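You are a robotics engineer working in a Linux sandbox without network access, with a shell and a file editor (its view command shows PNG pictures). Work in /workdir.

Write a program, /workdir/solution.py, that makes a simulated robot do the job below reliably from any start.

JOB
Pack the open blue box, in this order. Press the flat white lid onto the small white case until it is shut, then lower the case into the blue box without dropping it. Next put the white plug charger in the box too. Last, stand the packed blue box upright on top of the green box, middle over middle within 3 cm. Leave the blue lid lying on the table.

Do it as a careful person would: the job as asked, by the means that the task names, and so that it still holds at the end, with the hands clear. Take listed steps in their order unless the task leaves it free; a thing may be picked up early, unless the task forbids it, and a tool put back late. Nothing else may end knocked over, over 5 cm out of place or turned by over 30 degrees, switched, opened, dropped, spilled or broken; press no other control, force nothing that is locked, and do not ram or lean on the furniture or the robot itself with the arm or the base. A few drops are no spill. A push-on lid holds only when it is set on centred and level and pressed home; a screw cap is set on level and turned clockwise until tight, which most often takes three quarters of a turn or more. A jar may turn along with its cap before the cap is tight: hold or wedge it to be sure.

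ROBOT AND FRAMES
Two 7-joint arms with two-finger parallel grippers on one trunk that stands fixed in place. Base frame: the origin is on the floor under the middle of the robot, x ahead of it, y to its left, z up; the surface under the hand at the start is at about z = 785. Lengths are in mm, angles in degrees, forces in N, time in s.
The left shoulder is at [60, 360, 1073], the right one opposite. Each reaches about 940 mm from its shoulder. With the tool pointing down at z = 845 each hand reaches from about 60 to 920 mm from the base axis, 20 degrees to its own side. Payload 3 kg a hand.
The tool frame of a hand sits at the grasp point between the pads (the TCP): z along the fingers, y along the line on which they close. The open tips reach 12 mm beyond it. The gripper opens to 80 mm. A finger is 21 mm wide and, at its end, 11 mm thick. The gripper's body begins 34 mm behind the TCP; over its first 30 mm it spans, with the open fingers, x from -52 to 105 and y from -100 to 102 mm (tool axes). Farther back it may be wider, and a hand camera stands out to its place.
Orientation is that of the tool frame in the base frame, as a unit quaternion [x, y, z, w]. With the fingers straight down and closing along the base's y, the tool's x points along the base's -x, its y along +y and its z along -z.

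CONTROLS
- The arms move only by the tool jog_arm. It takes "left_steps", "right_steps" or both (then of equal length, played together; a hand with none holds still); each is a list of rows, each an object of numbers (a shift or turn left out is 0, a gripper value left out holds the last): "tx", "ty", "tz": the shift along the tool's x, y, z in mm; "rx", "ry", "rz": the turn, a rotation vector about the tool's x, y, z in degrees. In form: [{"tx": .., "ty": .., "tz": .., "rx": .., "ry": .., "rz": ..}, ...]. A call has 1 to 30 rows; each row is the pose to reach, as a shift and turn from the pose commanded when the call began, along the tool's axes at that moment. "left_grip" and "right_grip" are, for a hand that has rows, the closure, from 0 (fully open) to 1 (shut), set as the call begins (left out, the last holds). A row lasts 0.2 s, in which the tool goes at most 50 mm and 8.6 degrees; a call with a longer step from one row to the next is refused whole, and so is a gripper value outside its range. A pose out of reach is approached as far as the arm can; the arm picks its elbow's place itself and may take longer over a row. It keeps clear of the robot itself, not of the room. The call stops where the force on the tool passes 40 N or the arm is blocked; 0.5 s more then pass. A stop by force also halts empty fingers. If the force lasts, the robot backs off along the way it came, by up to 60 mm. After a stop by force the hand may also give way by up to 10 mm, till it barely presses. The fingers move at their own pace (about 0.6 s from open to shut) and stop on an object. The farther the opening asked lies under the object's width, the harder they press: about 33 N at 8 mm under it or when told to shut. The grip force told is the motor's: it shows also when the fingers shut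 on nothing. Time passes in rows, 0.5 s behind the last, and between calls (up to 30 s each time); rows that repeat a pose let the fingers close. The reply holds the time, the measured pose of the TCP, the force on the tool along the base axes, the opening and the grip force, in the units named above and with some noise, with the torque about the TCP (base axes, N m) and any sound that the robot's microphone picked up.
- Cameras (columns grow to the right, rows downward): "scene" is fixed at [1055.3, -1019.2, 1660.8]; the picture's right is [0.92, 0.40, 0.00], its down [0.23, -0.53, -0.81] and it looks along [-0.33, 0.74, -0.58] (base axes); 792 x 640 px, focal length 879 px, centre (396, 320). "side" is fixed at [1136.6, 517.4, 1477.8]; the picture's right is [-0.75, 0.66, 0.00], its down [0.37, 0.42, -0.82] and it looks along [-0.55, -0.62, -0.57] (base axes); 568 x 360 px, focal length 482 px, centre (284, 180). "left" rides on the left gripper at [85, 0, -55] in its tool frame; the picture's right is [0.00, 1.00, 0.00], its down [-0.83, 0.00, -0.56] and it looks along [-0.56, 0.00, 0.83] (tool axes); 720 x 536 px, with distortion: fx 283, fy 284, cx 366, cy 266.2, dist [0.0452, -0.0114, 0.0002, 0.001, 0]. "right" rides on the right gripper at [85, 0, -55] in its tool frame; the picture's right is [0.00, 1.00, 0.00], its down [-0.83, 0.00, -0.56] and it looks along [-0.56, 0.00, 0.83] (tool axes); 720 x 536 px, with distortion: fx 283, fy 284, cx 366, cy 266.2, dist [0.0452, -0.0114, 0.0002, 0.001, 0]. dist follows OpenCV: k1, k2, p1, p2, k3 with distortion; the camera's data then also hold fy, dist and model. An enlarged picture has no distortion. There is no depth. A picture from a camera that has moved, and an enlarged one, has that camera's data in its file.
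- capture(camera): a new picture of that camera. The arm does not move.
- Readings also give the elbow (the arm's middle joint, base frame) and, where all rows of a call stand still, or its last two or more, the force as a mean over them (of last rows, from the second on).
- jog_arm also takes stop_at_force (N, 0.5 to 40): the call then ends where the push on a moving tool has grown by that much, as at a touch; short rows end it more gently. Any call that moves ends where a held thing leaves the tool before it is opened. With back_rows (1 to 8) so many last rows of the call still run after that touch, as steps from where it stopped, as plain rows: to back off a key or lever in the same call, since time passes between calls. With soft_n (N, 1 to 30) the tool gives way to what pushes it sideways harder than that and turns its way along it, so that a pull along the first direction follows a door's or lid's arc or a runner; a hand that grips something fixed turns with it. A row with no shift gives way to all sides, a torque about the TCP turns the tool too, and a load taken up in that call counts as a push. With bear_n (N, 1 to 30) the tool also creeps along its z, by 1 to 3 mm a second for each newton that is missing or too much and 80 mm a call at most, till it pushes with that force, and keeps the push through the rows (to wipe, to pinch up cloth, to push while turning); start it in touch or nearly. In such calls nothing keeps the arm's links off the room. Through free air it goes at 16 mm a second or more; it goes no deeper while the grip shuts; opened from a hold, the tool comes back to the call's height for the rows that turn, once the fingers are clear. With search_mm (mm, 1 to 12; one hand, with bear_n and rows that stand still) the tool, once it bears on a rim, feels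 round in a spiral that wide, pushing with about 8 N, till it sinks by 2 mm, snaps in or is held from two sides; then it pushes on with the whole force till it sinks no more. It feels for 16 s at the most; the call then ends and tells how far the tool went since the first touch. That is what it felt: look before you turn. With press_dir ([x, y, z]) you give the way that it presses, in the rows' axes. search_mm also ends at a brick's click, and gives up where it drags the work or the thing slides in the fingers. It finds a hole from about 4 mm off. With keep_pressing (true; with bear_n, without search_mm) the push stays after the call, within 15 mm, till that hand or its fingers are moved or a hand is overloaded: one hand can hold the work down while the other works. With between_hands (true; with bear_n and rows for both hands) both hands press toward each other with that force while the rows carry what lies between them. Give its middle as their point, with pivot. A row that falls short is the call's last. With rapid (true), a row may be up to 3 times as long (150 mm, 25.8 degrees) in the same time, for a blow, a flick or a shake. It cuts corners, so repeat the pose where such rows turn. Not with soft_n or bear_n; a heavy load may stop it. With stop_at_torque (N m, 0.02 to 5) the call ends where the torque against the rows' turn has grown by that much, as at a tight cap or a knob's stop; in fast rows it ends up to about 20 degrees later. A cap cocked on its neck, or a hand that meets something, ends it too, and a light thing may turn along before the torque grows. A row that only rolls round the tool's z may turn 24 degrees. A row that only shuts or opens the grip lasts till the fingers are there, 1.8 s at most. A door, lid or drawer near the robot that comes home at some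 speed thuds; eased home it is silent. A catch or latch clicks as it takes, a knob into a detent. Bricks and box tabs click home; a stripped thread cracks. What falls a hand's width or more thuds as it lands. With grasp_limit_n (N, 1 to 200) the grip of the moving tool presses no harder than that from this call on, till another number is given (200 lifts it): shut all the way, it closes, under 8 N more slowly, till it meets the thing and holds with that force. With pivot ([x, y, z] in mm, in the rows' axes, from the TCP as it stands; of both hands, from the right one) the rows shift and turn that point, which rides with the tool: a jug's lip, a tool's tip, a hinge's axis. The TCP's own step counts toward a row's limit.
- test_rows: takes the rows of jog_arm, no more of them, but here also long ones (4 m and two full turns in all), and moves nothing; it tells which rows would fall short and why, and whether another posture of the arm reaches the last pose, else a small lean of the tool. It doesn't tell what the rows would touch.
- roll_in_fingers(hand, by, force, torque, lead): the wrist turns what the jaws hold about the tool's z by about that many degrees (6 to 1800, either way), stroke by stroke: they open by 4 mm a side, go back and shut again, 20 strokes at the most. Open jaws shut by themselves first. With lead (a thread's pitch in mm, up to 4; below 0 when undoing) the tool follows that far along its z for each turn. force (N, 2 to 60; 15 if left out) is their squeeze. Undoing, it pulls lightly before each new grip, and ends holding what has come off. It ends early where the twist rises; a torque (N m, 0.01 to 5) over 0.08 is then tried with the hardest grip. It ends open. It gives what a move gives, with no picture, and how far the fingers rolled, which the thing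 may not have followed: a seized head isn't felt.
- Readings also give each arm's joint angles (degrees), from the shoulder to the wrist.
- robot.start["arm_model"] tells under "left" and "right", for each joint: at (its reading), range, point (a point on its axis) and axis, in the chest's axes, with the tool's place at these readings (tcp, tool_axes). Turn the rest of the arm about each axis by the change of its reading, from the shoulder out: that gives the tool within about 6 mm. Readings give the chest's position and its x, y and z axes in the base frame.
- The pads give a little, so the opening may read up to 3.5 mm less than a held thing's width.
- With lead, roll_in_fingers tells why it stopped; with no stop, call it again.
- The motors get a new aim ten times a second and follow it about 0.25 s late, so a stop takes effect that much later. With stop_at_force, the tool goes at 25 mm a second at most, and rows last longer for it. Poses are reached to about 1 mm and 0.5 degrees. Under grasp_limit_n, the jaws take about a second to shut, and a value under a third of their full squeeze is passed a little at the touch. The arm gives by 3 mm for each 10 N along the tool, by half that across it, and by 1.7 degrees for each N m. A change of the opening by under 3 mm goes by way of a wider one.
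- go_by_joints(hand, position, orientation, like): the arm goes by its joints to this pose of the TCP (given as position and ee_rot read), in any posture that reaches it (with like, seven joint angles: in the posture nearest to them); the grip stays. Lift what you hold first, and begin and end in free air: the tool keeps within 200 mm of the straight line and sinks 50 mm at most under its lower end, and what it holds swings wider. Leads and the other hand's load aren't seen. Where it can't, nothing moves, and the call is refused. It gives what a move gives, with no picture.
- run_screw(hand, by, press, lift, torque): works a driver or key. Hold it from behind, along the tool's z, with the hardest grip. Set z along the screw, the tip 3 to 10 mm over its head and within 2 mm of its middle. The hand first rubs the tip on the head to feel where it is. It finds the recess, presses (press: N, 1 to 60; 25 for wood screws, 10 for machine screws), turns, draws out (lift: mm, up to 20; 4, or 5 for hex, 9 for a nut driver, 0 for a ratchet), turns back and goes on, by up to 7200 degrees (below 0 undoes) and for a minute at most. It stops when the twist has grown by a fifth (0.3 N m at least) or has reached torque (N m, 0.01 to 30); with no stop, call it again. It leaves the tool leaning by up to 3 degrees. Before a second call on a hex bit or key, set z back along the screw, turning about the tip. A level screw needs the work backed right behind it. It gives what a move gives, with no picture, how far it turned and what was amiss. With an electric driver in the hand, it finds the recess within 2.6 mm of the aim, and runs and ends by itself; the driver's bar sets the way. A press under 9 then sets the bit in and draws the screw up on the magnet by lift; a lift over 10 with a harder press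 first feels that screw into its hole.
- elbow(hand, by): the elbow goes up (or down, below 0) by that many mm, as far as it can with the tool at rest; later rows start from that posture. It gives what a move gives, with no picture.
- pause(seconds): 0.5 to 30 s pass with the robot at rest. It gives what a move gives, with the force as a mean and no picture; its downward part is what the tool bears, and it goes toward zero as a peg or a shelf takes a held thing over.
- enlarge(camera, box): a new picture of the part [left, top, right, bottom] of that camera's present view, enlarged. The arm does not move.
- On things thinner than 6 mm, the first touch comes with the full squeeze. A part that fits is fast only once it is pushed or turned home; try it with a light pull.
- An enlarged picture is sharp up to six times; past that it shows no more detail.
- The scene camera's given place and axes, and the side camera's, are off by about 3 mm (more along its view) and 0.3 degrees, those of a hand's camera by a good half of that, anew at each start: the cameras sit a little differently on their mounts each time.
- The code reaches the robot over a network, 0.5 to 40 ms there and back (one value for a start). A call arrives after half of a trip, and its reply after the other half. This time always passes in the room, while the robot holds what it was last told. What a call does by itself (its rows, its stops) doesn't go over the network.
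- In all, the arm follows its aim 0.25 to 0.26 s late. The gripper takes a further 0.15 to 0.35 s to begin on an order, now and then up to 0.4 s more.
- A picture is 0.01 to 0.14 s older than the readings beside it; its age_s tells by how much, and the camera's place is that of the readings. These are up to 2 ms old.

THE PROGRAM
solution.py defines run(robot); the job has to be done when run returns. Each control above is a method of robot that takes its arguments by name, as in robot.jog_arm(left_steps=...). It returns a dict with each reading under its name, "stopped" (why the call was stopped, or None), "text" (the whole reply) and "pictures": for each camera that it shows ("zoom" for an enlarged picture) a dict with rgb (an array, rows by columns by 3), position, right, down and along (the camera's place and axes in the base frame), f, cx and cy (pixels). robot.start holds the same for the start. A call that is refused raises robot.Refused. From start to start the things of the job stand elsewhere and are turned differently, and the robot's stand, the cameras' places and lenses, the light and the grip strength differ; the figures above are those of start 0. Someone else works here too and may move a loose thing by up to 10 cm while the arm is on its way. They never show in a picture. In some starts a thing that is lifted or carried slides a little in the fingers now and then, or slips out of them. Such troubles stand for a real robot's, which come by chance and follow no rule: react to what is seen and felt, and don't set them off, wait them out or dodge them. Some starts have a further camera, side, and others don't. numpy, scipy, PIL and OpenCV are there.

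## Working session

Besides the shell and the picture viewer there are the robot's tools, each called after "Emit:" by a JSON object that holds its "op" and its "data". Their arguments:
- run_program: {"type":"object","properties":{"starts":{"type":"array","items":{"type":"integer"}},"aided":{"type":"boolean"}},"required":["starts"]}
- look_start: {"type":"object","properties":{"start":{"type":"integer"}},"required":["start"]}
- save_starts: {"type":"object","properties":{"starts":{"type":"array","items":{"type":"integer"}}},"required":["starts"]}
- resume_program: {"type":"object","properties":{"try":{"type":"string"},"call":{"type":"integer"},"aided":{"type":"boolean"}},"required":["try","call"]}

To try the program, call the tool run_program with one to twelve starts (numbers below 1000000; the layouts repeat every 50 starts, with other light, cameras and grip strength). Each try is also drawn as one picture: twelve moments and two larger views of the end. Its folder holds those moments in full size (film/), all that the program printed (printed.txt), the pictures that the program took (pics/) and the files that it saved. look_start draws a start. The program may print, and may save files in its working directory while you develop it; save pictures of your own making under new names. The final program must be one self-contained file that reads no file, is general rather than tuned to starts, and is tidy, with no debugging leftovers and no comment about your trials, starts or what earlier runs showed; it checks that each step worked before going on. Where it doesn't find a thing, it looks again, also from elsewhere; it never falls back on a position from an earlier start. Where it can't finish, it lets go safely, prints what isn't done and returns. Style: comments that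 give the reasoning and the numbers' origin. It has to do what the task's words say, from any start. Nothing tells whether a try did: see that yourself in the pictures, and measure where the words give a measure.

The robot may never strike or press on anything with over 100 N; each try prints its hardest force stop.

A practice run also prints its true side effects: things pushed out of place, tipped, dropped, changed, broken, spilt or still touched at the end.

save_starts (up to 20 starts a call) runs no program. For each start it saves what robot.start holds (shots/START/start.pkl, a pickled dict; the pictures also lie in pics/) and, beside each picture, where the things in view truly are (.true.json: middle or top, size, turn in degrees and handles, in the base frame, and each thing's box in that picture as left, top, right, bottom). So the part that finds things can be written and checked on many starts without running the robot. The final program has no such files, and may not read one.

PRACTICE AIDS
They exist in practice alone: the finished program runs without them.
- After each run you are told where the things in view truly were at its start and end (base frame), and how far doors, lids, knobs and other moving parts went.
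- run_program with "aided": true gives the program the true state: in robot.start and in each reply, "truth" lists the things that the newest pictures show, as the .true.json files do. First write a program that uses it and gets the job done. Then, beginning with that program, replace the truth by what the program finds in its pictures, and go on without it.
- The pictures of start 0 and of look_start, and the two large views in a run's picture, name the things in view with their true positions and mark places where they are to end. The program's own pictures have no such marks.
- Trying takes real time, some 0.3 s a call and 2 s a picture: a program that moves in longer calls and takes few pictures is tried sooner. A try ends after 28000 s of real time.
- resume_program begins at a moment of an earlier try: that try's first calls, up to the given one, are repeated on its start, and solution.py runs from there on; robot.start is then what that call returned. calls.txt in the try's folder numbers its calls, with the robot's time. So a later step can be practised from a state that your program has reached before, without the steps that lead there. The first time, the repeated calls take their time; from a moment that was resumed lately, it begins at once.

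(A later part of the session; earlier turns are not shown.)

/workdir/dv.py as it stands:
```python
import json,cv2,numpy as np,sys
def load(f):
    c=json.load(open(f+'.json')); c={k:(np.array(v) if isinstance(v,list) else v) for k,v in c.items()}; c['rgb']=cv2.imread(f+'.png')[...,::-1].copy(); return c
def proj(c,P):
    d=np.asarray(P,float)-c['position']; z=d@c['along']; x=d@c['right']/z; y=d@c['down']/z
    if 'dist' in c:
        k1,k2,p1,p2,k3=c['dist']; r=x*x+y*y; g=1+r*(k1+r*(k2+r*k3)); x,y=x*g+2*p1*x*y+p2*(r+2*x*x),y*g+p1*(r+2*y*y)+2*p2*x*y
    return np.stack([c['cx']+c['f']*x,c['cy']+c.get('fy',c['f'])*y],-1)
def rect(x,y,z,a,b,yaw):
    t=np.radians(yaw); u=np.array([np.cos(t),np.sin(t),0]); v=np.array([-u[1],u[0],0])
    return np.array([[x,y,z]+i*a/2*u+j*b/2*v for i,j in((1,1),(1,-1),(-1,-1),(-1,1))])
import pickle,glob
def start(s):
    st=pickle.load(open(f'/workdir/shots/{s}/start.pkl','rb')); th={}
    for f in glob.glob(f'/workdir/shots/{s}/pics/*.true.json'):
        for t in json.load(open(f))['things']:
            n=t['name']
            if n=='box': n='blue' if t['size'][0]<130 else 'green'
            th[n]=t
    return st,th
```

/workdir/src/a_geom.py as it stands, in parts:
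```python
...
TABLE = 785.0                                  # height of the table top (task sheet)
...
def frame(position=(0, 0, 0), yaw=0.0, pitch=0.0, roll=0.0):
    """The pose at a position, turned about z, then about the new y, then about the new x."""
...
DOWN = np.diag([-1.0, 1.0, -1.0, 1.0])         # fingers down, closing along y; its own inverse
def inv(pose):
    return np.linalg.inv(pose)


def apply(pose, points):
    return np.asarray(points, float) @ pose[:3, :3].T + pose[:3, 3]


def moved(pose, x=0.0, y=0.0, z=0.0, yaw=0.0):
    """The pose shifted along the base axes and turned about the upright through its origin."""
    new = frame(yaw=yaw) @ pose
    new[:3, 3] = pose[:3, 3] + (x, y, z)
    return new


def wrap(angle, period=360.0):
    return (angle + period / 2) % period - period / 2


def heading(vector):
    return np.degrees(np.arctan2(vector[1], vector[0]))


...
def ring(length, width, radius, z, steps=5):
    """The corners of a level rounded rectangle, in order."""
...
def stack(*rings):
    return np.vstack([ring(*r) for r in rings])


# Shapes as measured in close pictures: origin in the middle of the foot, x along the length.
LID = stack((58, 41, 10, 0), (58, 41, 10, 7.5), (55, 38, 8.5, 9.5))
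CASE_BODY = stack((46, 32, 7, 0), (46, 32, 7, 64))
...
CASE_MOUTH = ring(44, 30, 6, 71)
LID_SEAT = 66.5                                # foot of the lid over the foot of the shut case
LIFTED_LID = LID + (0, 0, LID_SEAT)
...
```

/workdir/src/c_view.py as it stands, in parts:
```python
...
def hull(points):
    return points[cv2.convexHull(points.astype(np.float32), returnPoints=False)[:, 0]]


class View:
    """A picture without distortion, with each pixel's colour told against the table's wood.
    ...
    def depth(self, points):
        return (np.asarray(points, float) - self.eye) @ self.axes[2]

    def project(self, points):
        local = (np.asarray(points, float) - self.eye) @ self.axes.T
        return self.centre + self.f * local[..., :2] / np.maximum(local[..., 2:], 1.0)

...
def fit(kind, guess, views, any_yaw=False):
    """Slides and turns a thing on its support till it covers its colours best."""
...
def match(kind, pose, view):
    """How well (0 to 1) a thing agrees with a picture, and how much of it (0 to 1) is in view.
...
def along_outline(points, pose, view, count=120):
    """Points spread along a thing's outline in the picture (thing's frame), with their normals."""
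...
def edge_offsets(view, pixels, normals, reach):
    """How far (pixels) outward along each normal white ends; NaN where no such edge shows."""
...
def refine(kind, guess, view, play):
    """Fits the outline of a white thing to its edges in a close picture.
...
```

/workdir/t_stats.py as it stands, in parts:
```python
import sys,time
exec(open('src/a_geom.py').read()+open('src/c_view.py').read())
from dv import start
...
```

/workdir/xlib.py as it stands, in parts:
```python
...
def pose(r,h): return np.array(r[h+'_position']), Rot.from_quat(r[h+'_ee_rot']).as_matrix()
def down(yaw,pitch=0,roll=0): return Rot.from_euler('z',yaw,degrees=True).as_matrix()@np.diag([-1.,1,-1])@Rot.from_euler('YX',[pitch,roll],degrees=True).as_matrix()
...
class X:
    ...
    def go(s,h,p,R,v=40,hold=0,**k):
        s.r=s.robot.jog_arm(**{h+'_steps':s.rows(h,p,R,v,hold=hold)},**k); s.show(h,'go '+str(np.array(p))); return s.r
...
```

View /tmp/a.png

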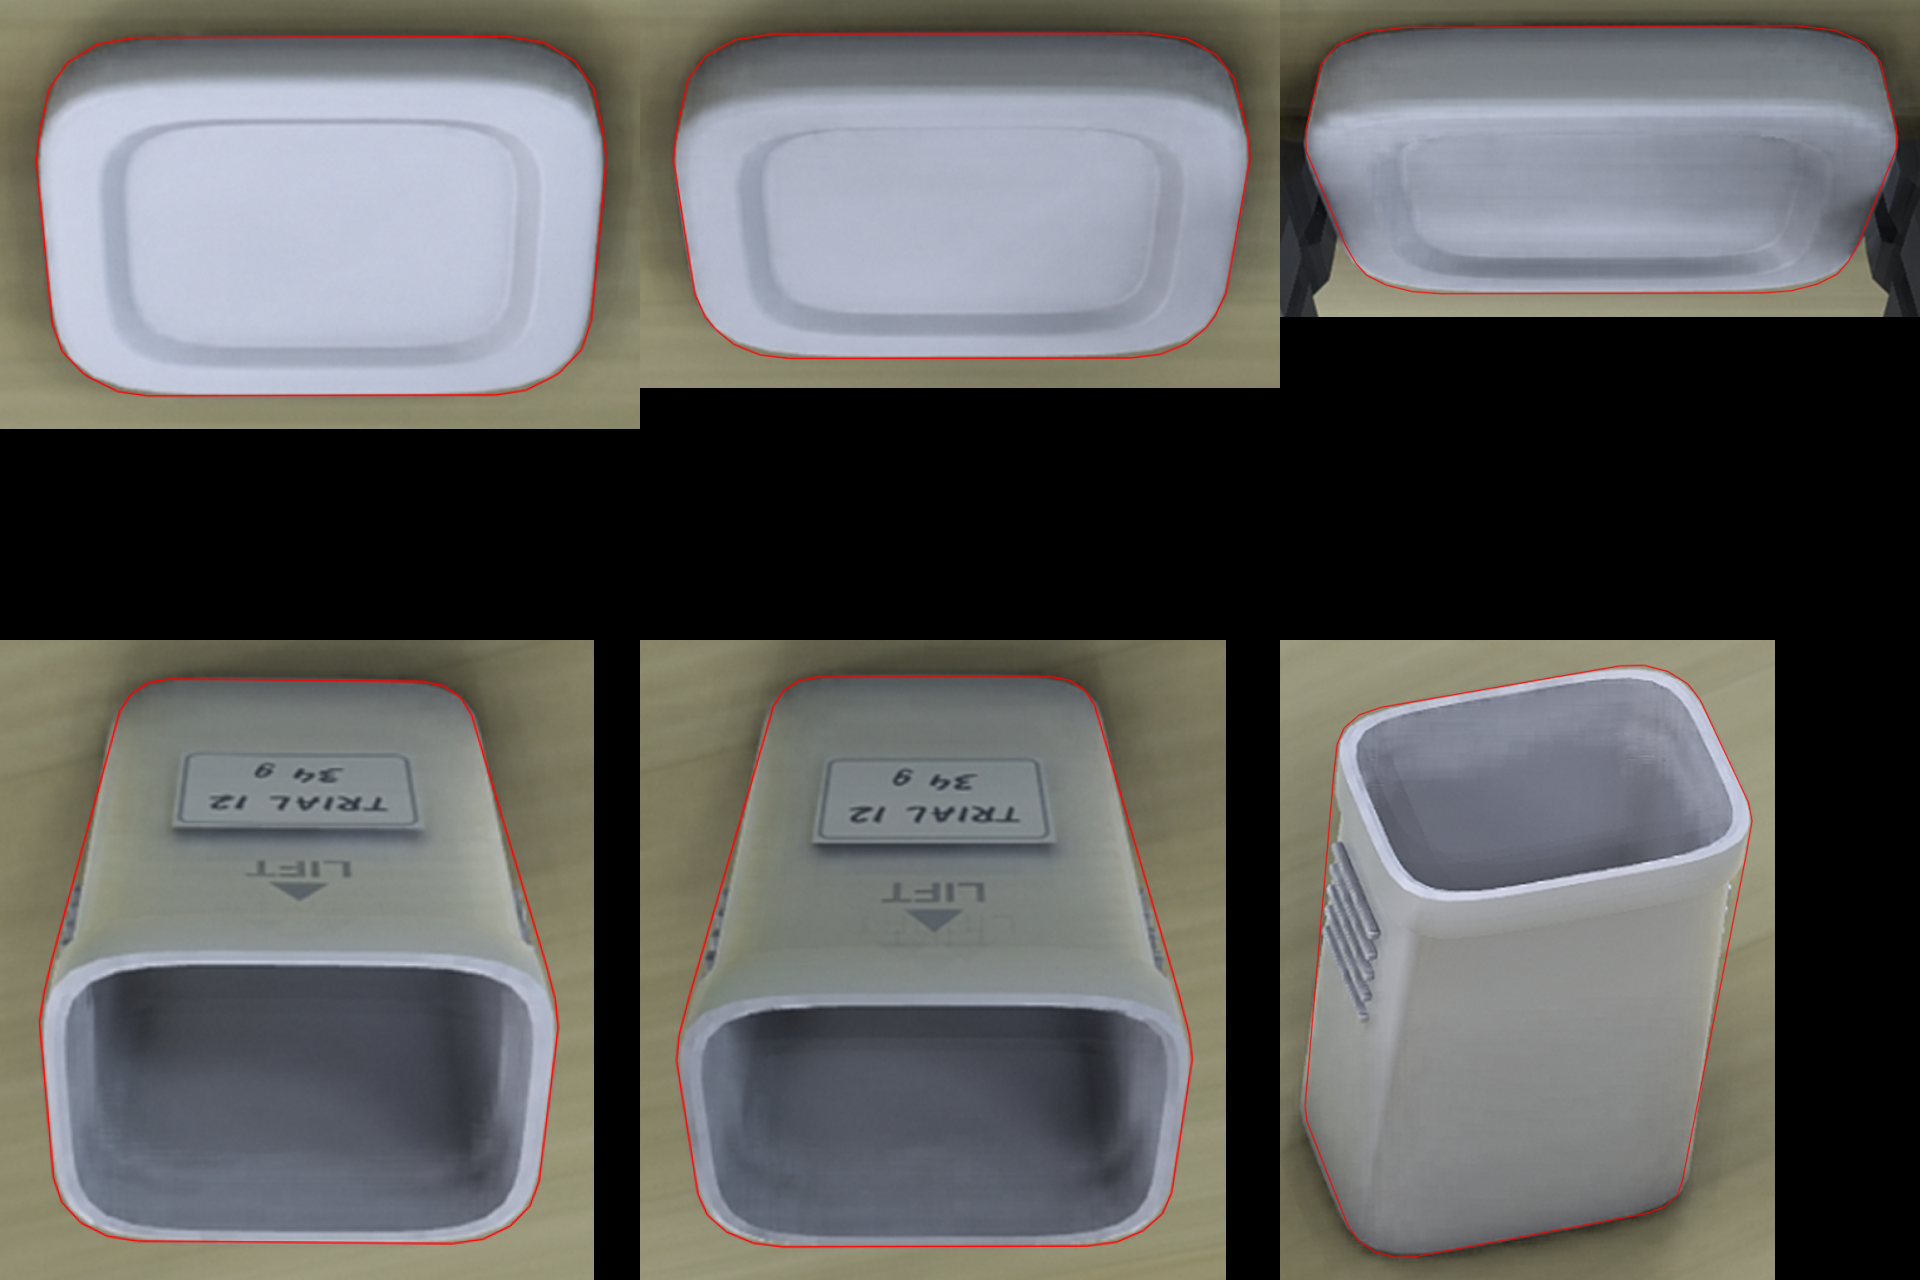

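```bash
cd /workdir; python3 - <<'EOF'
from dv import *
for s in range(40):
    st,th=start(s)
    print(s,{k[-4:]:(th[k]['centre'][0],th[k]['centre'][1]) for k in ('small case lid','small case','plug charger','blue','green') if k in th})
EOF
cat > e.py <<'EOF'
def run(robot):
    x=X(robot); go=x.go
    go('right',[400,-500,1100],down(0))
    h='left'
    for name,c,hs,w in (('lid',np.array([822,172,790.]),(50,110),(110,75)),('case',np.array([686,67,830.]),(75,130),(130,100))):
        for yaw in (0,60,-70,-150):
            for hh,ww in zip(hs,w):
                p=c+[0,0,hh]
                if name=='lid': p=p-[20,0,0]
                go(h,p+[0,0,0],down(yaw),hold=2)
                robot.enlarge(camera=h,box=box(x,h,c,ww))
            go(h,c+[-20,0,140],down(yaw))
        go(h,c+[-20,0,140],down(-70))
def box(x,h,c,w):
    p,R=pose(x.r,h); l=R.T@(c-p)-[85,0,-55]; z=l@[-.56,0,.83]; u=366+283*l[1]/z; v=266+283*(l@[-.83,0,-.56])/z
    u=np.clip(u,w,720-w); v=np.clip(v,w,536-w); return [int(u-w),int(v-w),int(u+w),int(v+w)]
EOF
cat xlib.py e.py > solution.py
```

```text
0 {'case': (873.0, -48.0), 'rger': (884.0, -295.0), 'blue': (751.0, -238.0), 'reen': (562.0, 169.0)}
1 {'case': (901.0, -190.0), 'rger': (887.0, -435.0), 'blue': (678.0, -323.0), 'reen': (435.0, -282.0)}
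2 {'case': (682.0, 26.0), 'rger': (675.0, -96.0), 'blue': (795.0, -392.0), 'reen': (419.0, -183.0)}
3 {'case': (824.0, 215.0), 'rger': (766.0, 73.0), 'blue': (889.0, -290.0), 'reen': (586.0, 131.0)}
4 {'case': (743.0, 255.0), 'rger': (593.0, -15.0), 'blue': (619.0, -153.0), 'reen': (442.0, 180.0)}
5 {'case': (769.0, 67.0), 'rger': (803.0, -91.0), 'blue': (622.0, -178.0), 'reen': (430.0, 69.0)}
6 {' lid': (820.0, 121.0), 'case': (809.0, -190.0), 'rger': (728.0, 103.0), 'blue': (534.0, -309.0), 'reen': (445.0, 44.0)}
7 {'case': (683.0, 120.0), 'rger': (746.0, -299.0), 'blue': (511.0, -215.0), 'reen': (425.0, 329.0)}
8 {'case': (884.0, 187.0), 'rger': (746.0, 128.0), 'blue': (600.0, -173.0), 'reen': (495.0, 374.0)}
9 {' lid': (878.0, 150.0), 'case': (636.0, -41.0), 'rger': (864.0, -159.0), 'blue': (663.0, -355.0), 'reen': (536.0, 106.0)}
10 {'case': (630.0, 253.0), 'rger': (690.0, 114.0), 'blue': (800.0, -295.0), 'reen': (392.0, -10.0)}
11 {'case': (726.0, 344.0), 'rger': (745.0, 31.0), 'blue': (599.0, -161.0), 'reen': (480.0, 156.0)}
12 {' lid': (820.0, 172.0), 'case': (686.0, 67.0), 'rger': (738.0, -72.0), 'blue': (754.0, -216.0), 'reen': (481.0, -61.0)}
13 {' lid': (820.0, 84.0), 'case': (683.0, -108.0), 'rger': (715.0, -11.0), 'blue': (541.0, -175.0), 'reen': (465.0, 228.0)}
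14 {'case': (900.0, -8.0), 'rger': (782.0, -345.0), 'blue': (716.0, -94.0), 'reen': (410.0, 122.0)}
15 {'case': (818.0, -71.0), 'rger': (841.0, -314.0), 'blue': (593.0, -245.0), 'reen': (315.0, -162.0)}
16 {' lid': (820.0, 187.0), 'case': (772.0, -134.0), 'rger': (848.0, -64.0), 'blue': (561.0, -330.0), 'reen': (278.0, 113.0)}
17 {'case': (592.0, 17.0), 'rger': (877.0, -228.0), 'blue': (650.0, -307.0), 'reen': (388.0, 119.0)}
18 {'case': (795.0, 227.0), 'rger': (823.0, -174.0), 'blue': (573.0, -169.0), 'reen': (495.0, 329.0)}
19 {' lid': (430.0, -97.0), 'case': (716.0, 110.0), 'rger': (377.0, -26.0), 'blue': (564.0, 206.0), 'reen': (757.0, -223.0)}
20 {'case': (802.0, -280.0), 'rger': (873.0, -167.0), 'blue': (659.0, -324.0), 'reen': (393.0, -150.0)}
21 {'case': (697.0, -55.0), 'rger': (861.0, -159.0), 'blue': (600.0, -189.0), 'reen': (314.0, -66.0)}
22 {'case': (774.0, 181.0), 'rger': (803.0, -223.0), 'blue': (467.0, -219.0), 'reen': (387.0, 29.0)}
23 {' lid': (820.0, 292.0), 'case': (667.0, 302.0), 'rger': (813.0, 119.0), 'blue': (640.0, -108.0), 'reen': (500.0, 301.0)}
24 {' lid': (820.0, 136.0), 'case': (703.0, 104.0), 'rger': (764.0, -77.0), 'blue': (793.0, -333.0), 'reen': (581.0, -121.0)}
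25 {' lid': (442.0, -300.0), 'case': (400.0, -167.0), 'rger': (594.0, -193.0), 'blue': (632.0, 154.0), 'reen': (779.0, -467.0)}
26 {'case': (666.0, 242.0), 'rger': (727.0, -136.0), 'blue': (398.0, -228.0), 'reen': (296.0, 126.0)}
27 {' lid': (860.0, 150.0), 'case': (747.0, -123.0), 'rger': (695.0, -19.0), 'blue': (740.0, -340.0), 'reen': (568.0, 148.0)}
28 {' lid': (820.0, 157.0), 'case': (810.0, -144.0), 'rger': (739.0, -10.0), 'blue': (746.0, -320.0), 'reen': (339.0, -17.0)}
29 {'case': (844.0, -256.0), 'rger': (726.0, -56.0), 'blue': (726.0, -341.0), 'reen': (524.0, 128.0)}
30 {' lid': (820.0, 7.0), 'case': (772.0, -326.0), 'rger': (788.0, -230.0), 'blue': (537.0, -353.0), 'reen': (426.0, 139.0)}
31 {' lid': (820.0, 96.0), 'case': (841.0, -110.0), 'rger': (750.0, -100.0), 'blue': (595.0, -182.0), 'reen': (351.0, -13.0)}
32 {' lid': (820.0, 40.0), 'case': (600.0, -42.0), 'rger': (849.0, -366.0), 'blue': (782.0, -149.0), 'reen': (521.0, 123.0)}
33 {'case': (681.0, 259.0), 'rger': (795.0, -148.0), 'blue': (598.0, -238.0), 'reen': (496.0, 260.0)}
34 {'case': (867.0, 105.0), 'rger': (796.0, 17.0), 'blue': (659.0, -202.0), 'reen': (525.0, 231.0)}
35 {' lid': (820.0, 148.0), 'case': (686.0, 32.0), 'rger': (832.0, 50.0), 'blue': (796.0, -294.0), 'reen': (370.0, -30.0)}
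36 {' lid': (820.0, 109.0), 'case': (854.0, -150.0), 'rger': (876.0, -233.0), 'blue': (570.0, -151.0), 'reen': (334.0, 27.0)}
37 {' lid': (820.0, 239.0), 'case': (879.0, 152.0), 'rger': (810.0, -136.0), 'blue': (599.0, -270.0), 'reen': (473.0, 2.0)}
38 {' lid': (820.0, 62.0), 'case': (663.0, 55.0), 'rger': (730.0, -152.0), 'blue': (682.0, -277.0), 'reen': (514.0, 107.0)}
39 {'case': (827.0, 91.0), 'rger': (745.0, -21.0), 'blue': (743.0, -172.0), 'reen': (422.0, 78.0)}
```

Emit:
{"op": "run_program", "data": {"starts": [12], "aided": true}}

```text
start 12: the program ran to its end; ended at 51 s after 43 calls; force stops 0; side effects: none; picture: runs/012_start12/film.png
truly, at the start (base frame, mm): small case middle [686.0, 67.0, 820.0], turned -105.0 degrees; box middle [754.0, -216.0, 833.0], turned -81.0 degrees; plug charger middle [738.0, -72.0, 797.0], turned 171.0 degrees; box middle [481.0, -61.0, 824.0], turned -14.0 degrees; small case lid middle [820.0, 172.0, 790.0], turned 90.0 degrees; stop button middle [794.0, 408.0, 884.0], slid to 0.0 (shut 0.0, open 6.0); curled paper middle [580.0, -439.0, 803.0]; box lid middle [320.0, -378.0, 798.0], turned 90.0 degrees; stop button box middle [827.0, 423.0, 827.0], turned 24.0 degrees
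truly, at the end (base frame, mm): small case middle [686.0, 67.0, 820.0], turned -105.0 degrees; box middle [754.0, -216.0, 833.0], turned -81.0 degrees; plug charger middle [738.0, -72.0, 797.0], turned 171.0 degrees; box middle [481.0, -61.0, 824.0], turned -14.0 degrees; small case lid middle [820.0, 172.0, 790.0], turned 90.0 degrees; box lid middle [320.0, -378.0, 798.0], turned 90.0 degrees; right table drawer middle [724.0, 162.0, 656.0], slid to 0.0 (shut 0.0, open 340.0); curled paper middle [580.0, -439.0, 803.0]; turntable switch middle [546.0, -715.0, 835.0], turned to -9.0 degrees (shut -9.0, open 9.0); stop button middle [794.0, 408.0, 884.0], slid to 0.0 (shut 0.0, open 6.0); turntable platter middle [410.0, -780.0, 837.0], turned to -0.0 degrees (shut 0.0, open 360.0); scan turntable middle [435.0, -780.0, 809.0], turned 90.0 degrees; stop button box middle [827.0, 423.0, 827.0], turned 24.0 degrees
truly, parts that move: stop button slides from 0 (shut) to 6 (open) mm: 0 at the start, 0 to 0 on the way, 0 at the end; turntable switch turns from -9 (shut) to 9 (open) degrees: -9 at the start, -9 to -9 on the way, -9 at the end; turntable platter turns from 0 (shut) to 360 (open) degrees: -0 at the start, -0 to -0 on the way, -0 at the end; right table drawer slides from 0 (shut) to 340 (open) mm: 0 at the start, 0 to 0 on the way, 0 at the end
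, -0.2] T [0.04, -0.02, -0.02] open 80.2 0.0 q [5.1, 49.7, 14.7, 65.2, -12.3, 66.5, -49.8] [] []
go [686.  67. 905.] t 29.3 left [685.1  68.3 903.8] yaw -0.5 z [ 0.  0. -1.] F [0.4, -0.3, 0.5] T [0.01, -0.04, 0.02] open 80.2 0.0 q [19.4, 35.4, 6.7, 93.0, -5.1, 52.1, 27.6] [] []
go [686.  67. 960.] t 30.7 left [686.7  66.5 960.1] yaw 0.1 z [-0.   -0.01 -1.  ] F [0.7, -0.8, 0.2] T [-0.02, 0.04, 0.0] open 80.2 0.0 q [19.1, 31.5, 7.1, 90.6, -4.0, 58.2, 27.4] [] []
go [666.  67. 970.] t 31.6 left [665.9  66.5 969.7] yaw 0.1 z [ 0.  0. -1.] F [0.5, -0.3, 0.4] T [0.01, 0.0, -0.01] open 80.2 0.1 q [19.6, 27.4, 7.3, 95.7, -4.2, 57.1, 28.5] [] []
go [686.  67. 905.] t 34.2 left [686.5  67.9 905.1] yaw 59.8 z [-0.  0. -1.] F [0.0, 0.0, -0.7] T [0.01, -0.01, 0.01] open 80.2 0.1 q [27.5, 35.3, -2.9, 92.7, 2.1, 52.2, 83.6] [] []
go [686.  67. 960.] t 35.5 left [685.4  67.2 960.2] yaw 59.8 z [-0.  0. -1.] F [-0.1, -0.4, 0.0] T [0.0, 0.03, 0.03] open 80.2 0.1 q [27.7, 31.1, -3.1, 91.0, 1.9, 58.0, 83.8] [] []
go [666.  67. 970.] t 36.5 left [666.5  68.2 970.1] yaw 60.3 z [ 0. -0. -1.] F [0.6, 0.6, 0.5] T [0.0, -0.04, -0.02] open 80.2 0.1 q [28.4, 27.1, -3.1, 96.0, 1.7, 56.6, 85.0] [] []
go [686.  67. 905.] t 40.8 left [684.8  66.3 904.5] yaw -69.9 z [ 0.  0. -1.] F [-0.6, -0.5, -0.3] T [0.0, 0.0, -0.02] open 80.2 0.1 q [10.7, 36.5, 17.4, 92.8, -13.2, 52.6, -37.1] [] []
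go [686.  67. 960.] t 42.2 left [686.8  68.  959.8] yaw -70.4 z [-0. -0. -1.] F [0.0, 0.0, -0.5] T [0.02, 0.03, -0.01] open 80.2 0.0 q [9.7, 32.6, 18.6, 90.6, -11.3, 58.7, -39.0] [] []
go [666.  67. 970.] t 43.0 left [664.4  67.3 969.1] yaw -69.9 z [-0. -0. -1.] F [-0.6, 0.7, -0.5] T [-0.04, 0.0, -0.01] open 80.2 0.0 q [9.3, 28.3, 19.3, 96.1, -10.4, 57.3, -37.8] [] []
go [686.  67. 905.] t 46.1 left [686.4  66.5 906. ] yaw -149.9 z [ 0.  0. -1.] F [-0.5, -0.1, 0.4] T [-0.05, -0.04, 0.02] open 80.2 0.1 q [0.6, 39.5, 29.9, 91.8, -23.2, 55.0, -111.5] [] []
go [686.  67. 960.] t 47.5 left [687.2  65.9 961.1] yaw -150.3 z [-0. -0. -1.] F [0.0, -0.6, 0.3] T [0.01, -0.01, 0.0] open 80.2 0.1 q [-0.6, 35.5, 31.9, 89.9, -20.5, 60.4, -113.7] [] []
go [666.  67. 970.] t 48.4 left [666.3  68.  968.7] yaw -149.9 z [ 0.01  0.01 -1.  ] F [-1.0, -0.8, 0.5] T [0.03, 0.0, -0.02] open 80.2 0.1 q [-1.7, 31.4, 32.7, 95.3, -19.6, 58.9, -112.4] [] []
go [666.  67. 970.] t 51.0 left [664.7  66.4 970.9] yaw -69.7 z [-0. -0. -1.] F [1.0, -0.1, 1.0] T [0.01, -0.02, 0.0] open 80.2 0.0 q [9.0, 28.5, 19.8, 95.6, -10.7, 57.9, -37.4] [] []
```

```bash
cd /workdir; cat > t_cal.py <<'EOF'
import sys,time,glob
exec(open('src/a_geom.py').read()+open('src/c_view.py').read())
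from dv import load
from scipy.optimize import least_squares
np.set_printoptions(precision=2,suppress=True,linewidth=170)
R='runs/012_start12/pics/'
wood=View(load(R+'000_left')).wood
fs=sorted(glob.glob(R+'*_zoom.png')); pics=[load(f[:-4]) for f in fs]; V=[View(p,wood) for p in pics]
def lid(p): L,W,r,H,ins,ch,bi=p; return stack((L-2*bi,W-2*bi,r-bi,0),(L,W,r,1),(L,W,r,H-ch),(L-2*ins,W-2*ins,r-ins,H))
def case(p): L,W,r,bi,L2,W2,r2,H=p; return stack((L-2*bi,W-2*bi,r-bi,0),(L,W,r,3),(L2,W2,r2,H))
x0=np.r_[56.5,40,10,9.5,1.5,2,0.3, 47,33,7,1,48,34,8,71, 0,0,0,0,0,0, 822,172,90,686,67,75]
M=np.array([[0,1,0],[-.83,0,-.56],[-.56,0,.83]]); 
base=[(v.eye.copy(),v.axes.copy()) for v in V]
def setup(x):
    for v,(e,a),p in zip(V,base,pics):
        v.eye=e+(M@x[15:18])@a; v.axes=a@Rotation.from_rotvec(x[18:21]@a,degrees=True).as_matrix().T
    return [(lid(x[:7]),frame((x[21],x[22],TABLE),x[23]))]*8+[(case(x[7:15]),frame((x[24],x[25],TABLE),x[26]))]*8
x=x0.copy()
for reach in (6,4,2,1.5,1.5):
    obs=[]
    for v,(P,pose) in zip(V,setup(x)):
        pts,n=along_outline(P,pose,v,160); px=v.project(apply(pose,pts)); sc=v.f/v.depth(pose[:3,3])
        o=edge_offsets(v,px,n,reach*sc); g=np.isfinite(o); obs.append(((px+o[:,None]*n)[g],n[g],sc))
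    def res(x):
        out=[]
        for v,(P,pose),(e,n,sc) in zip(V,setup(x),obs):
            h=hull(v.project(apply(pose,P))); s=np.roll(h,-1,0)-h; nn=s[:,::-1]*(1,-1)/(np.linalg.norm(s,axis=1)[:,None]+1e-9)
            out.append(((e[:,None]-h)*nn).sum(-1).max(1)/sc)
        return np.concatenate(out+[(x-x0)[:15]*0.1,x[15:18]*.1,x[18:21]*1.0])
    x=least_squares(res,x,loss='cauchy',f_scale=0.3,diff_step=None,x_scale=1).x
    r=res(x); print(np.median(abs(r)).round(3),x[:7],x[7:15],x[15:21],x[21:])
ims=[]
for v,(P,pose),p,(e,n,sc) in zip(V,setup(x),pics,obs):
    im=p['rgb'][...,::-1].copy(); px=hull(v.project(apply(pose,P))); cv2.polylines(im,[np.int32(px*8)],True,(0,0,255),1,cv2.LINE_AA,3)
    for q in e: cv2.circle(im,tuple(np.int32(q.round())),1,(0,255,0),-1)
    a=(px.min(0)-25).clip(0).astype(int); b=(px.max(0)+25).astype(int)
    im=im[a[1]:b[1],a[0]:b[0]]; s=min(480/im.shape[1],400/im.shape[0]); im=cv2.resize(im,None,fx=s,fy=s,interpolation=cv2.INTER_CUBIC)
    o=np.zeros((400,480,3),np.uint8); o[:im.shape[0],:im.shape[1]]=im[:400,:480]; ims.append(o)
cv2.imwrite('/tmp/a.png',np.vstack([np.hstack(ims[i:i+4]) for i in range(0,16,4)])); print(pics[0]['rgb'].shape)
EOF
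python3 t_cal.py
```

```text
0.127 [55.83 39.47 10.62 11.81  3.76  3.51  0.78] [47.01 32.84  9.06 -0.3  48.37 34.    9.35 71.21] [ 1.67 -0.11 -1.04 -0.07 -0.08  0.21] [820.63 171.78  90.   686.65  66.73  74.6 ]
0.127 [55.83 39.47 10.67 11.68  3.6   3.39  0.79] [47.03 32.8   9.12 -0.31 48.38 33.99  9.37 71.21] [ 1.68 -0.12 -1.04 -0.07 -0.07  0.21] [820.63 171.77  89.99 686.64  66.71  74.6 ]
0.134 [55.83 39.48 10.68 11.63  3.55  3.34  0.78] [47.03 32.79  9.14 -0.32 48.36 33.99  9.38 71.22] [ 1.68 -0.14 -1.05 -0.07 -0.07  0.2 ] [820.63 171.78  90.   686.64  66.71  74.63]
0.124 [55.82 39.47 10.66 11.61  3.53  3.32  0.79] [47.02 32.81  9.11 -0.3  48.34 33.98  9.38 71.23] [ 1.68 -0.12 -1.04 -0.07 -0.07  0.2 ] [820.63 171.78  90.02 686.64  66.71  74.64]
0.126 [55.83 39.48 10.66 11.6   3.52  3.31  0.79] [47.02 32.8   9.11 -0.3  48.35 33.98  9.39 71.23] [ 1.69 -0.11 -1.04 -0.07 -0.08  0.2 ] [820.63 171.78  90.02 686.64  66.72  74.63]
(540, 720, 3)
```

View /tmp/a.png

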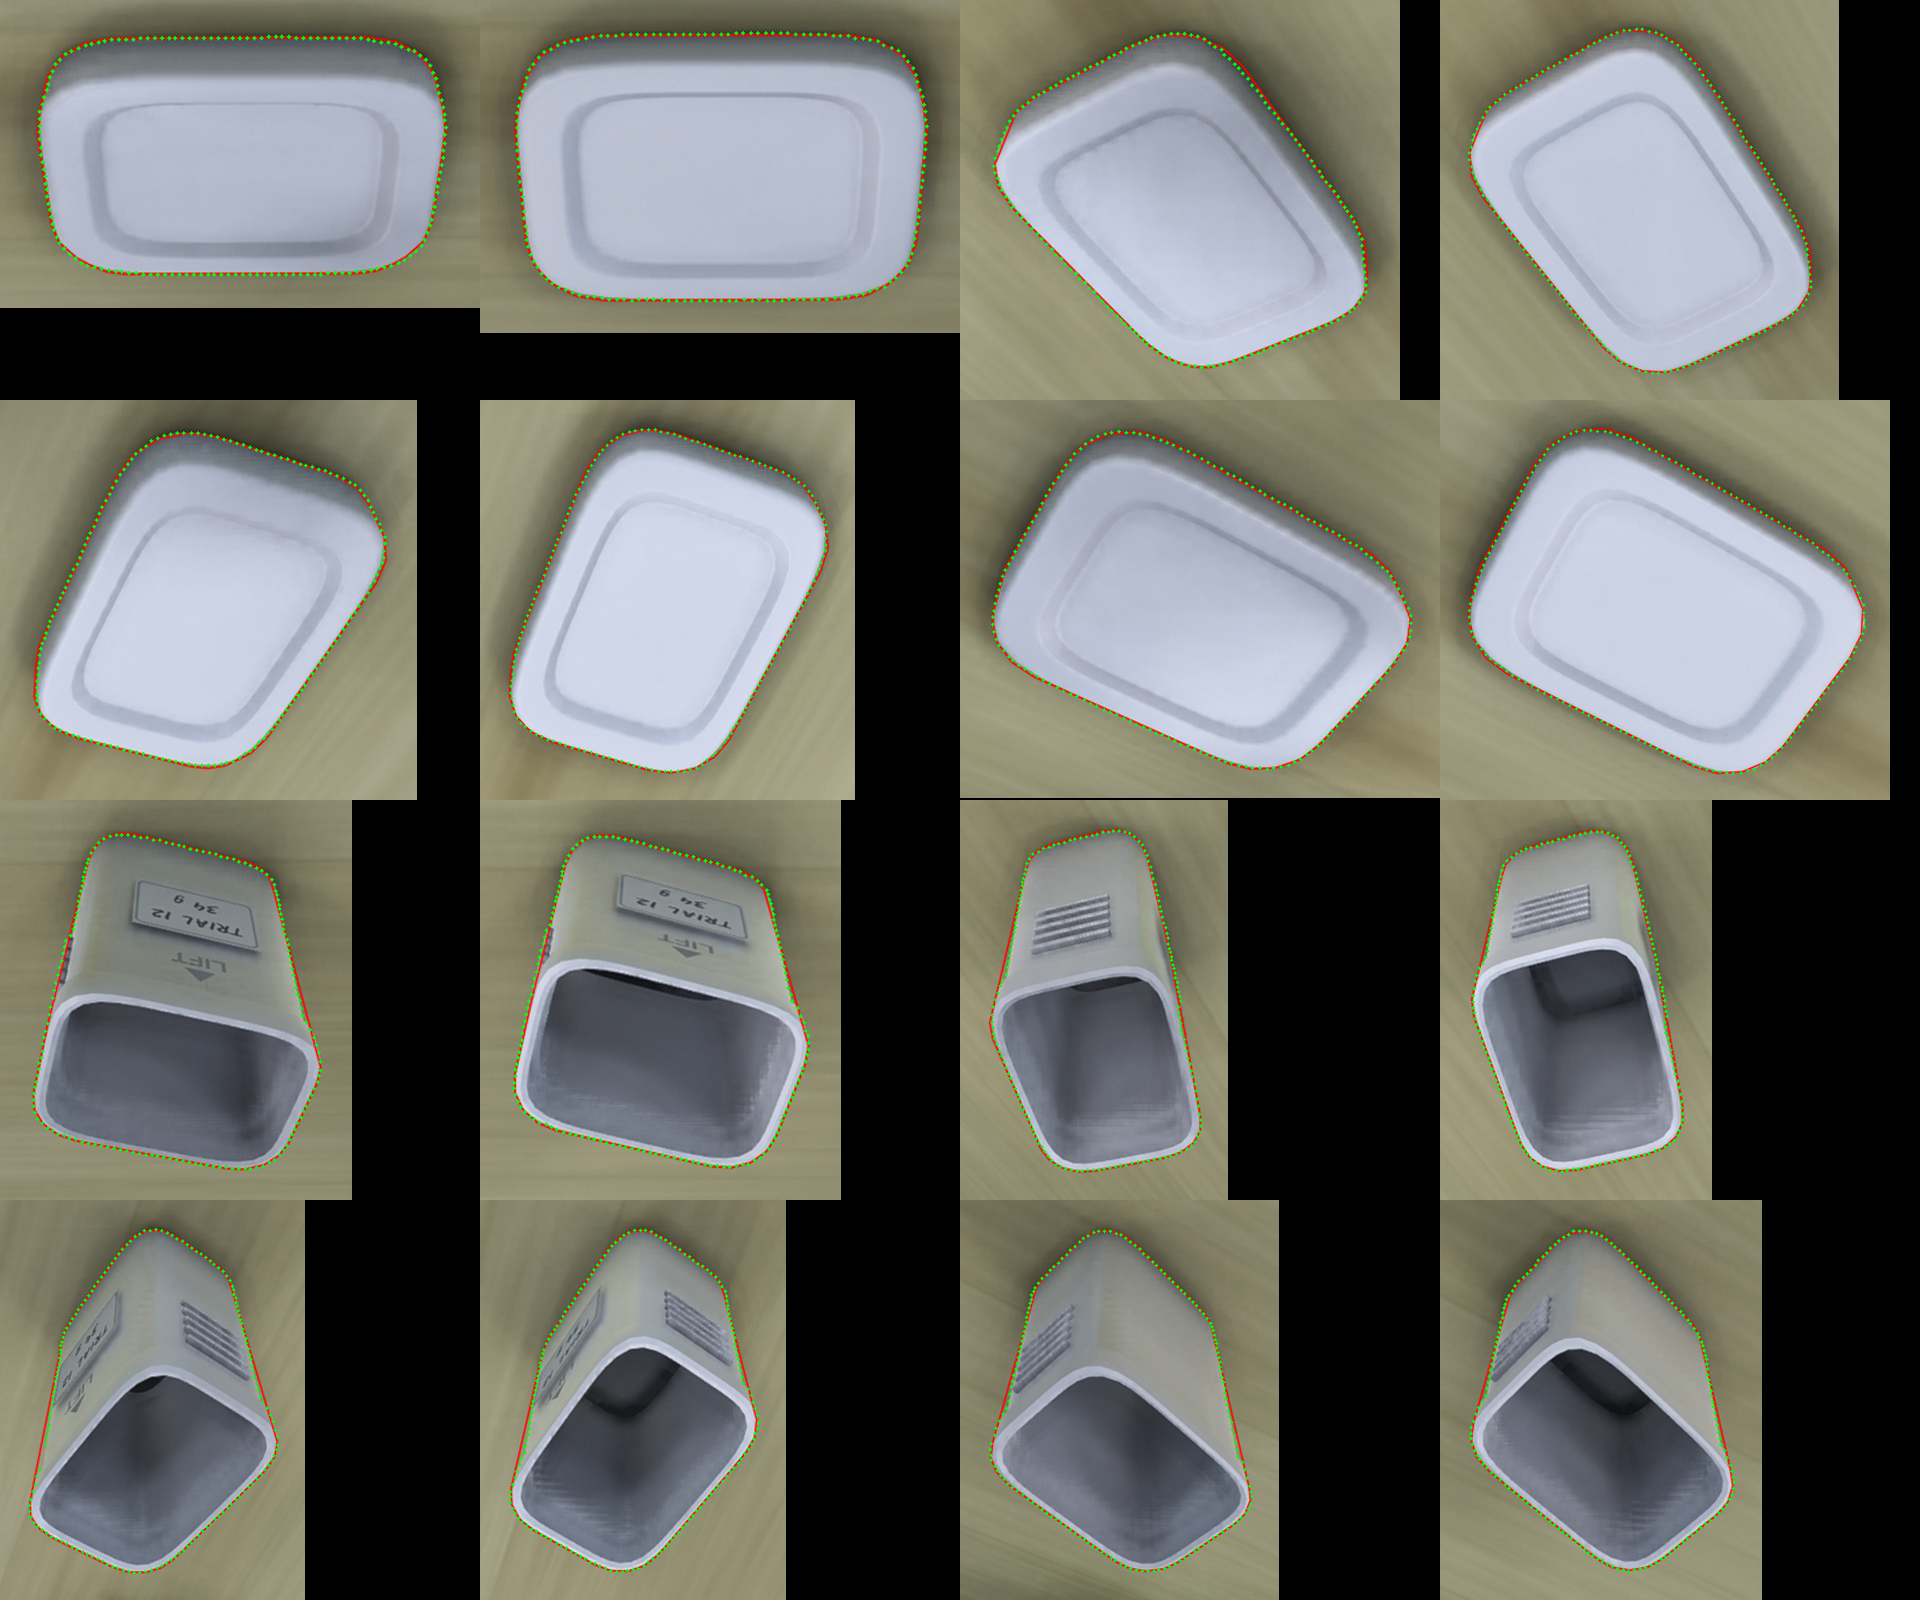

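```bash
cd /workdir; python3 - <<'EOF'
s=open('src/a_geom.py').read()
i=s.index('LID = stack'); j=s.index('LID_SEAT =')
s=s[:i]+'''LID = stack((54.2, 37.9, 10, 0), (55.8, 39.5, 10.7, 1), (55.8, 39.5, 10.7, 8.3), (53, 36.7, 9.3, 9.7))
CASE_BODY = stack((47.5, 33.3, 9.3, 0), (47, 32.8, 9.1, 3))
CASE_RIM = ring(48.3, 34, 9.4, 71.2)
'''+s[j:]
open('src/a_geom.py','w').write(s)
EOF
cat > t_cal2.py <<'EOF'
import sys,time,glob
exec(open('src/a_geom.py').read()+open('src/c_view.py').read())
from dv import load
np.set_printoptions(precision=2,suppress=True,linewidth=170)
R='runs/012_start12/pics/'
wood=View(load(R+'000_left')).wood
fs=sorted(glob.glob(R+'*_zoom.png')); pics=[load(f[:-4]) for f in fs]; V=[View(p,wood) for p in pics]
M=np.array([[0,1,0],[-.83,0,-.56],[-.56,0,.83]]); x=np.array([1.69,-.11,-1.04,-.07,-.08,.2])
def cal(v):
    a=v.axes; v.eye=v.eye+(M@x[:3])@a; v.axes=a@Rotation.from_rotvec(x[3:]@a,degrees=True).as_matrix().T
for i,v in enumerate(V):
    cal(v)
    k,t=(('lid',frame((820.63,171.78,TABLE),90)),('case',frame((686.64,66.72,TABLE),74.63)))[i//8]
    g=fit(k,moved(t,6,-5,0,20),[v],True); out=[]
    for pz in (0.01,3):
        r,q=refine(k,g,v,(20,20,pz,.01,.01,20)); d=inv(t)@r; out+=[d[:3,3],round(wrap(heading(d[:,0]),180),1),round(q,2)]
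    print(k,*out,'| others',[(o,round(match(o,fit(o,t,[v],True),v)[0],2),round(refine(o,fit(o,t,[v],True),v,(20,20,2,.01,.01,20))[1],2)) for o in ('lid','case','shut case','charger')])
Q='runs/004_start12/pics/'
for n,tcp in (('010',frame((820.9,172.1,799.9),-.2,-10)),('014',frame((801.3,171.9,899.2),.4,-10)),('033',frame((685.3,67.9,899.9),-14.8,-10))):
    v=View(load(Q+n+'_zoom'),wood); cal(v); tcp=tcp@DOWN
    G=inv(frame((820.9,172.1,799.9),-.2,-10)@DOWN)@frame((820.63,171.78,TABLE),90)
    r,q=refine('lid',tcp@G,v,(10,10,10,10,2,2)); d=inv(tcp@G)@r
    print(n,d[:3,3],Rotation.from_matrix(d[:3,:3]).as_rotvec(degrees=True),q)
r,q=refine('case',t,v,(10,10,3,.01,.01,10)); print((inv(t)@r)[:3,3],q)
EOF
python3 t_cal2.py | sed 's/np.float64//g'
```

```text
lid [ 0.08 -0.14  0.  ] -0.0 1.0 [0.06 0.05 0.2 ] -0.1 1.0 | others [('lid', (1.0), (1.0)), ('case', (0.39), (0.09)), ('shut case', (0.37), (0.08)), ('charger', (0.79), (0.25))]
lid [ 0.01  0.13 -0.  ] 0.0 1.0 [ 0.01  0.07 -0.1 ] -0.0 1.0 | others [('lid', (1.0), (1.0)), ('case', (0.4), (0.11)), ('shut case', (0.39), (0.1)), ('charger', (0.81), (0.41))]
lid [-0.08 -0.2   0.  ] 0.3 1.0 [-0.2  -0.1   0.18] 0.2 1.0 | others [('lid', (0.99), (1.0)), ('case', (0.37), (0.16)), ('shut case', (0.34), (0.12)), ('charger', (0.88), (0.42))]
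lid [-0.03 -0.01  0.  ] -0.0 1.0 [-0.04  0.01  0.06] -0.0 1.0 | others [('lid', (0.99), (1.0)), ('case', (0.47), (0.12)), ('shut case', (0.44), (0.18)), ('charger', (0.9), (0.48))]
lid [ 0.17  0.04 -0.  ] 0.2 1.0 [-0.03 -0.07 -0.28] 0.2 1.0 | others [('lid', (0.99), (1.0)), ('case', (0.39), (0.12)), ('shut case', (0.37), (0.09)), ('charger', (0.88), (0.46))]
lid [ 0.05  0.07 -0.  ] 0.0 1.0 [-0.07 -0.01 -0.31] 0.0 1.0 | others [('lid', (0.99), (1.0)), ('case', (0.49), (0.09)), ('shut case', (0.45), (0.06)), ('charger', (0.91), (0.53))]
lid [ 0.02 -0.01  0.  ] -0.1 1.0 [ 0.05 -0.1   0.15] -0.1 1.0 | others [('lid', (0.99), (1.0)), ('case', (0.41), (0.21)), ('shut case', (0.39), (0.17)), ('charger', (0.87), (0.36))]
lid [-0.16 -0.01  0.  ] -0.0 1.0 [-0.15 -0.02  0.02] -0.0 1.0 | others [('lid', (0.99), (1.0)), ('case', (0.52), (0.23)), ('shut case', (0.5), (0.22)), ('charger', (0.87), (0.41))]
case [-0.07 -0.09  0.  ] 0.2 0.98 [-0.1  -0.01  0.11] 0.2 0.98 | others [('lid', (0.71), (0.27)), ('case', (0.96), (0.98)), ('shut case', (0.78), (0.32)), ('charger', (0.77), (0.57))]
case [-0.16  0.03  0.  ] 0.2 0.98 [-0.22  0.33  0.64] 0.2 0.99 | others [('lid', (0.69), (0.32)), ('case', (0.96), (0.99)), ('shut case', (0.79), (0.34)), ('charger', (0.67), (0.26))]
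case [ 0.07  0.14 -0.  ] -0.4 0.98 [ 0.15  0.11 -0.14] -0.3 0.98 | others [('lid', (0.7), (0.31)), ('case', (0.97), (0.98)), ('shut case', (0.78), (0.18)), ('charger', (0.71), (0.3))]
case [ 0.05 -0.08  0.  ] -0.2 0.98 [-0.04 -0.05  0.15] -0.2 0.98 | others [('lid', (0.68), (0.29)), ('case', (0.97), (0.98)), ('shut case', (0.78), (0.43)), ('charger', (0.67), (0.3))]
case [ 0.07 -0.01 -0.  ] 0.4 0.92 [ 0.01 -0.08 -0.14] 0.4 0.93 | others [('lid', (0.73), (0.29)), ('case', (0.96), (0.93)), ('shut case', (0.81), (0.29)), ('charger', (0.73), (0.32))]
case [ 0.05 -0.07  0.  ] 0.1 0.92 [ 0.12 -0.02  0.19] 0.2 0.92 | others [('lid', (0.73), (0.32)), ('case', (0.97), (0.92)), ('shut case', (0.8), (0.3)), ('charger', (0.69), (0.25))]
case [0.01 0.04 0.  ] -0.2 0.96 [ 0.05 -0.    0.07] -0.3 0.95 | others [('lid', (0.73), (0.2)), ('case', (0.98), (0.95)), ('shut case', (0.83), (0.49)), ('charger', (0.73), (0.22))]
case [ 0.08 -0.02  0.  ] -0.2 0.97 [ 0.28 -0.24  0.62] -0.3 0.95 | others [('lid', (0.72), (0.26)), ('case', (0.97), (0.95)), ('shut case', (0.81), (0.31)), ('charger', (0.69), (0.17))]
010 [-0.09 -0.23 -0.05] [ 0.47  0.1  -0.11] 1.0
014 [-0.03 -0.01 -0.48] [ 0.56 -0.12 -0.18] 0.9666666666666667
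033 [ 0.4  -0.31 -0.47] [ 0.44  0.15 -0.35] 0.875
[ 0.19 -0.31  0.01] 0.675
```

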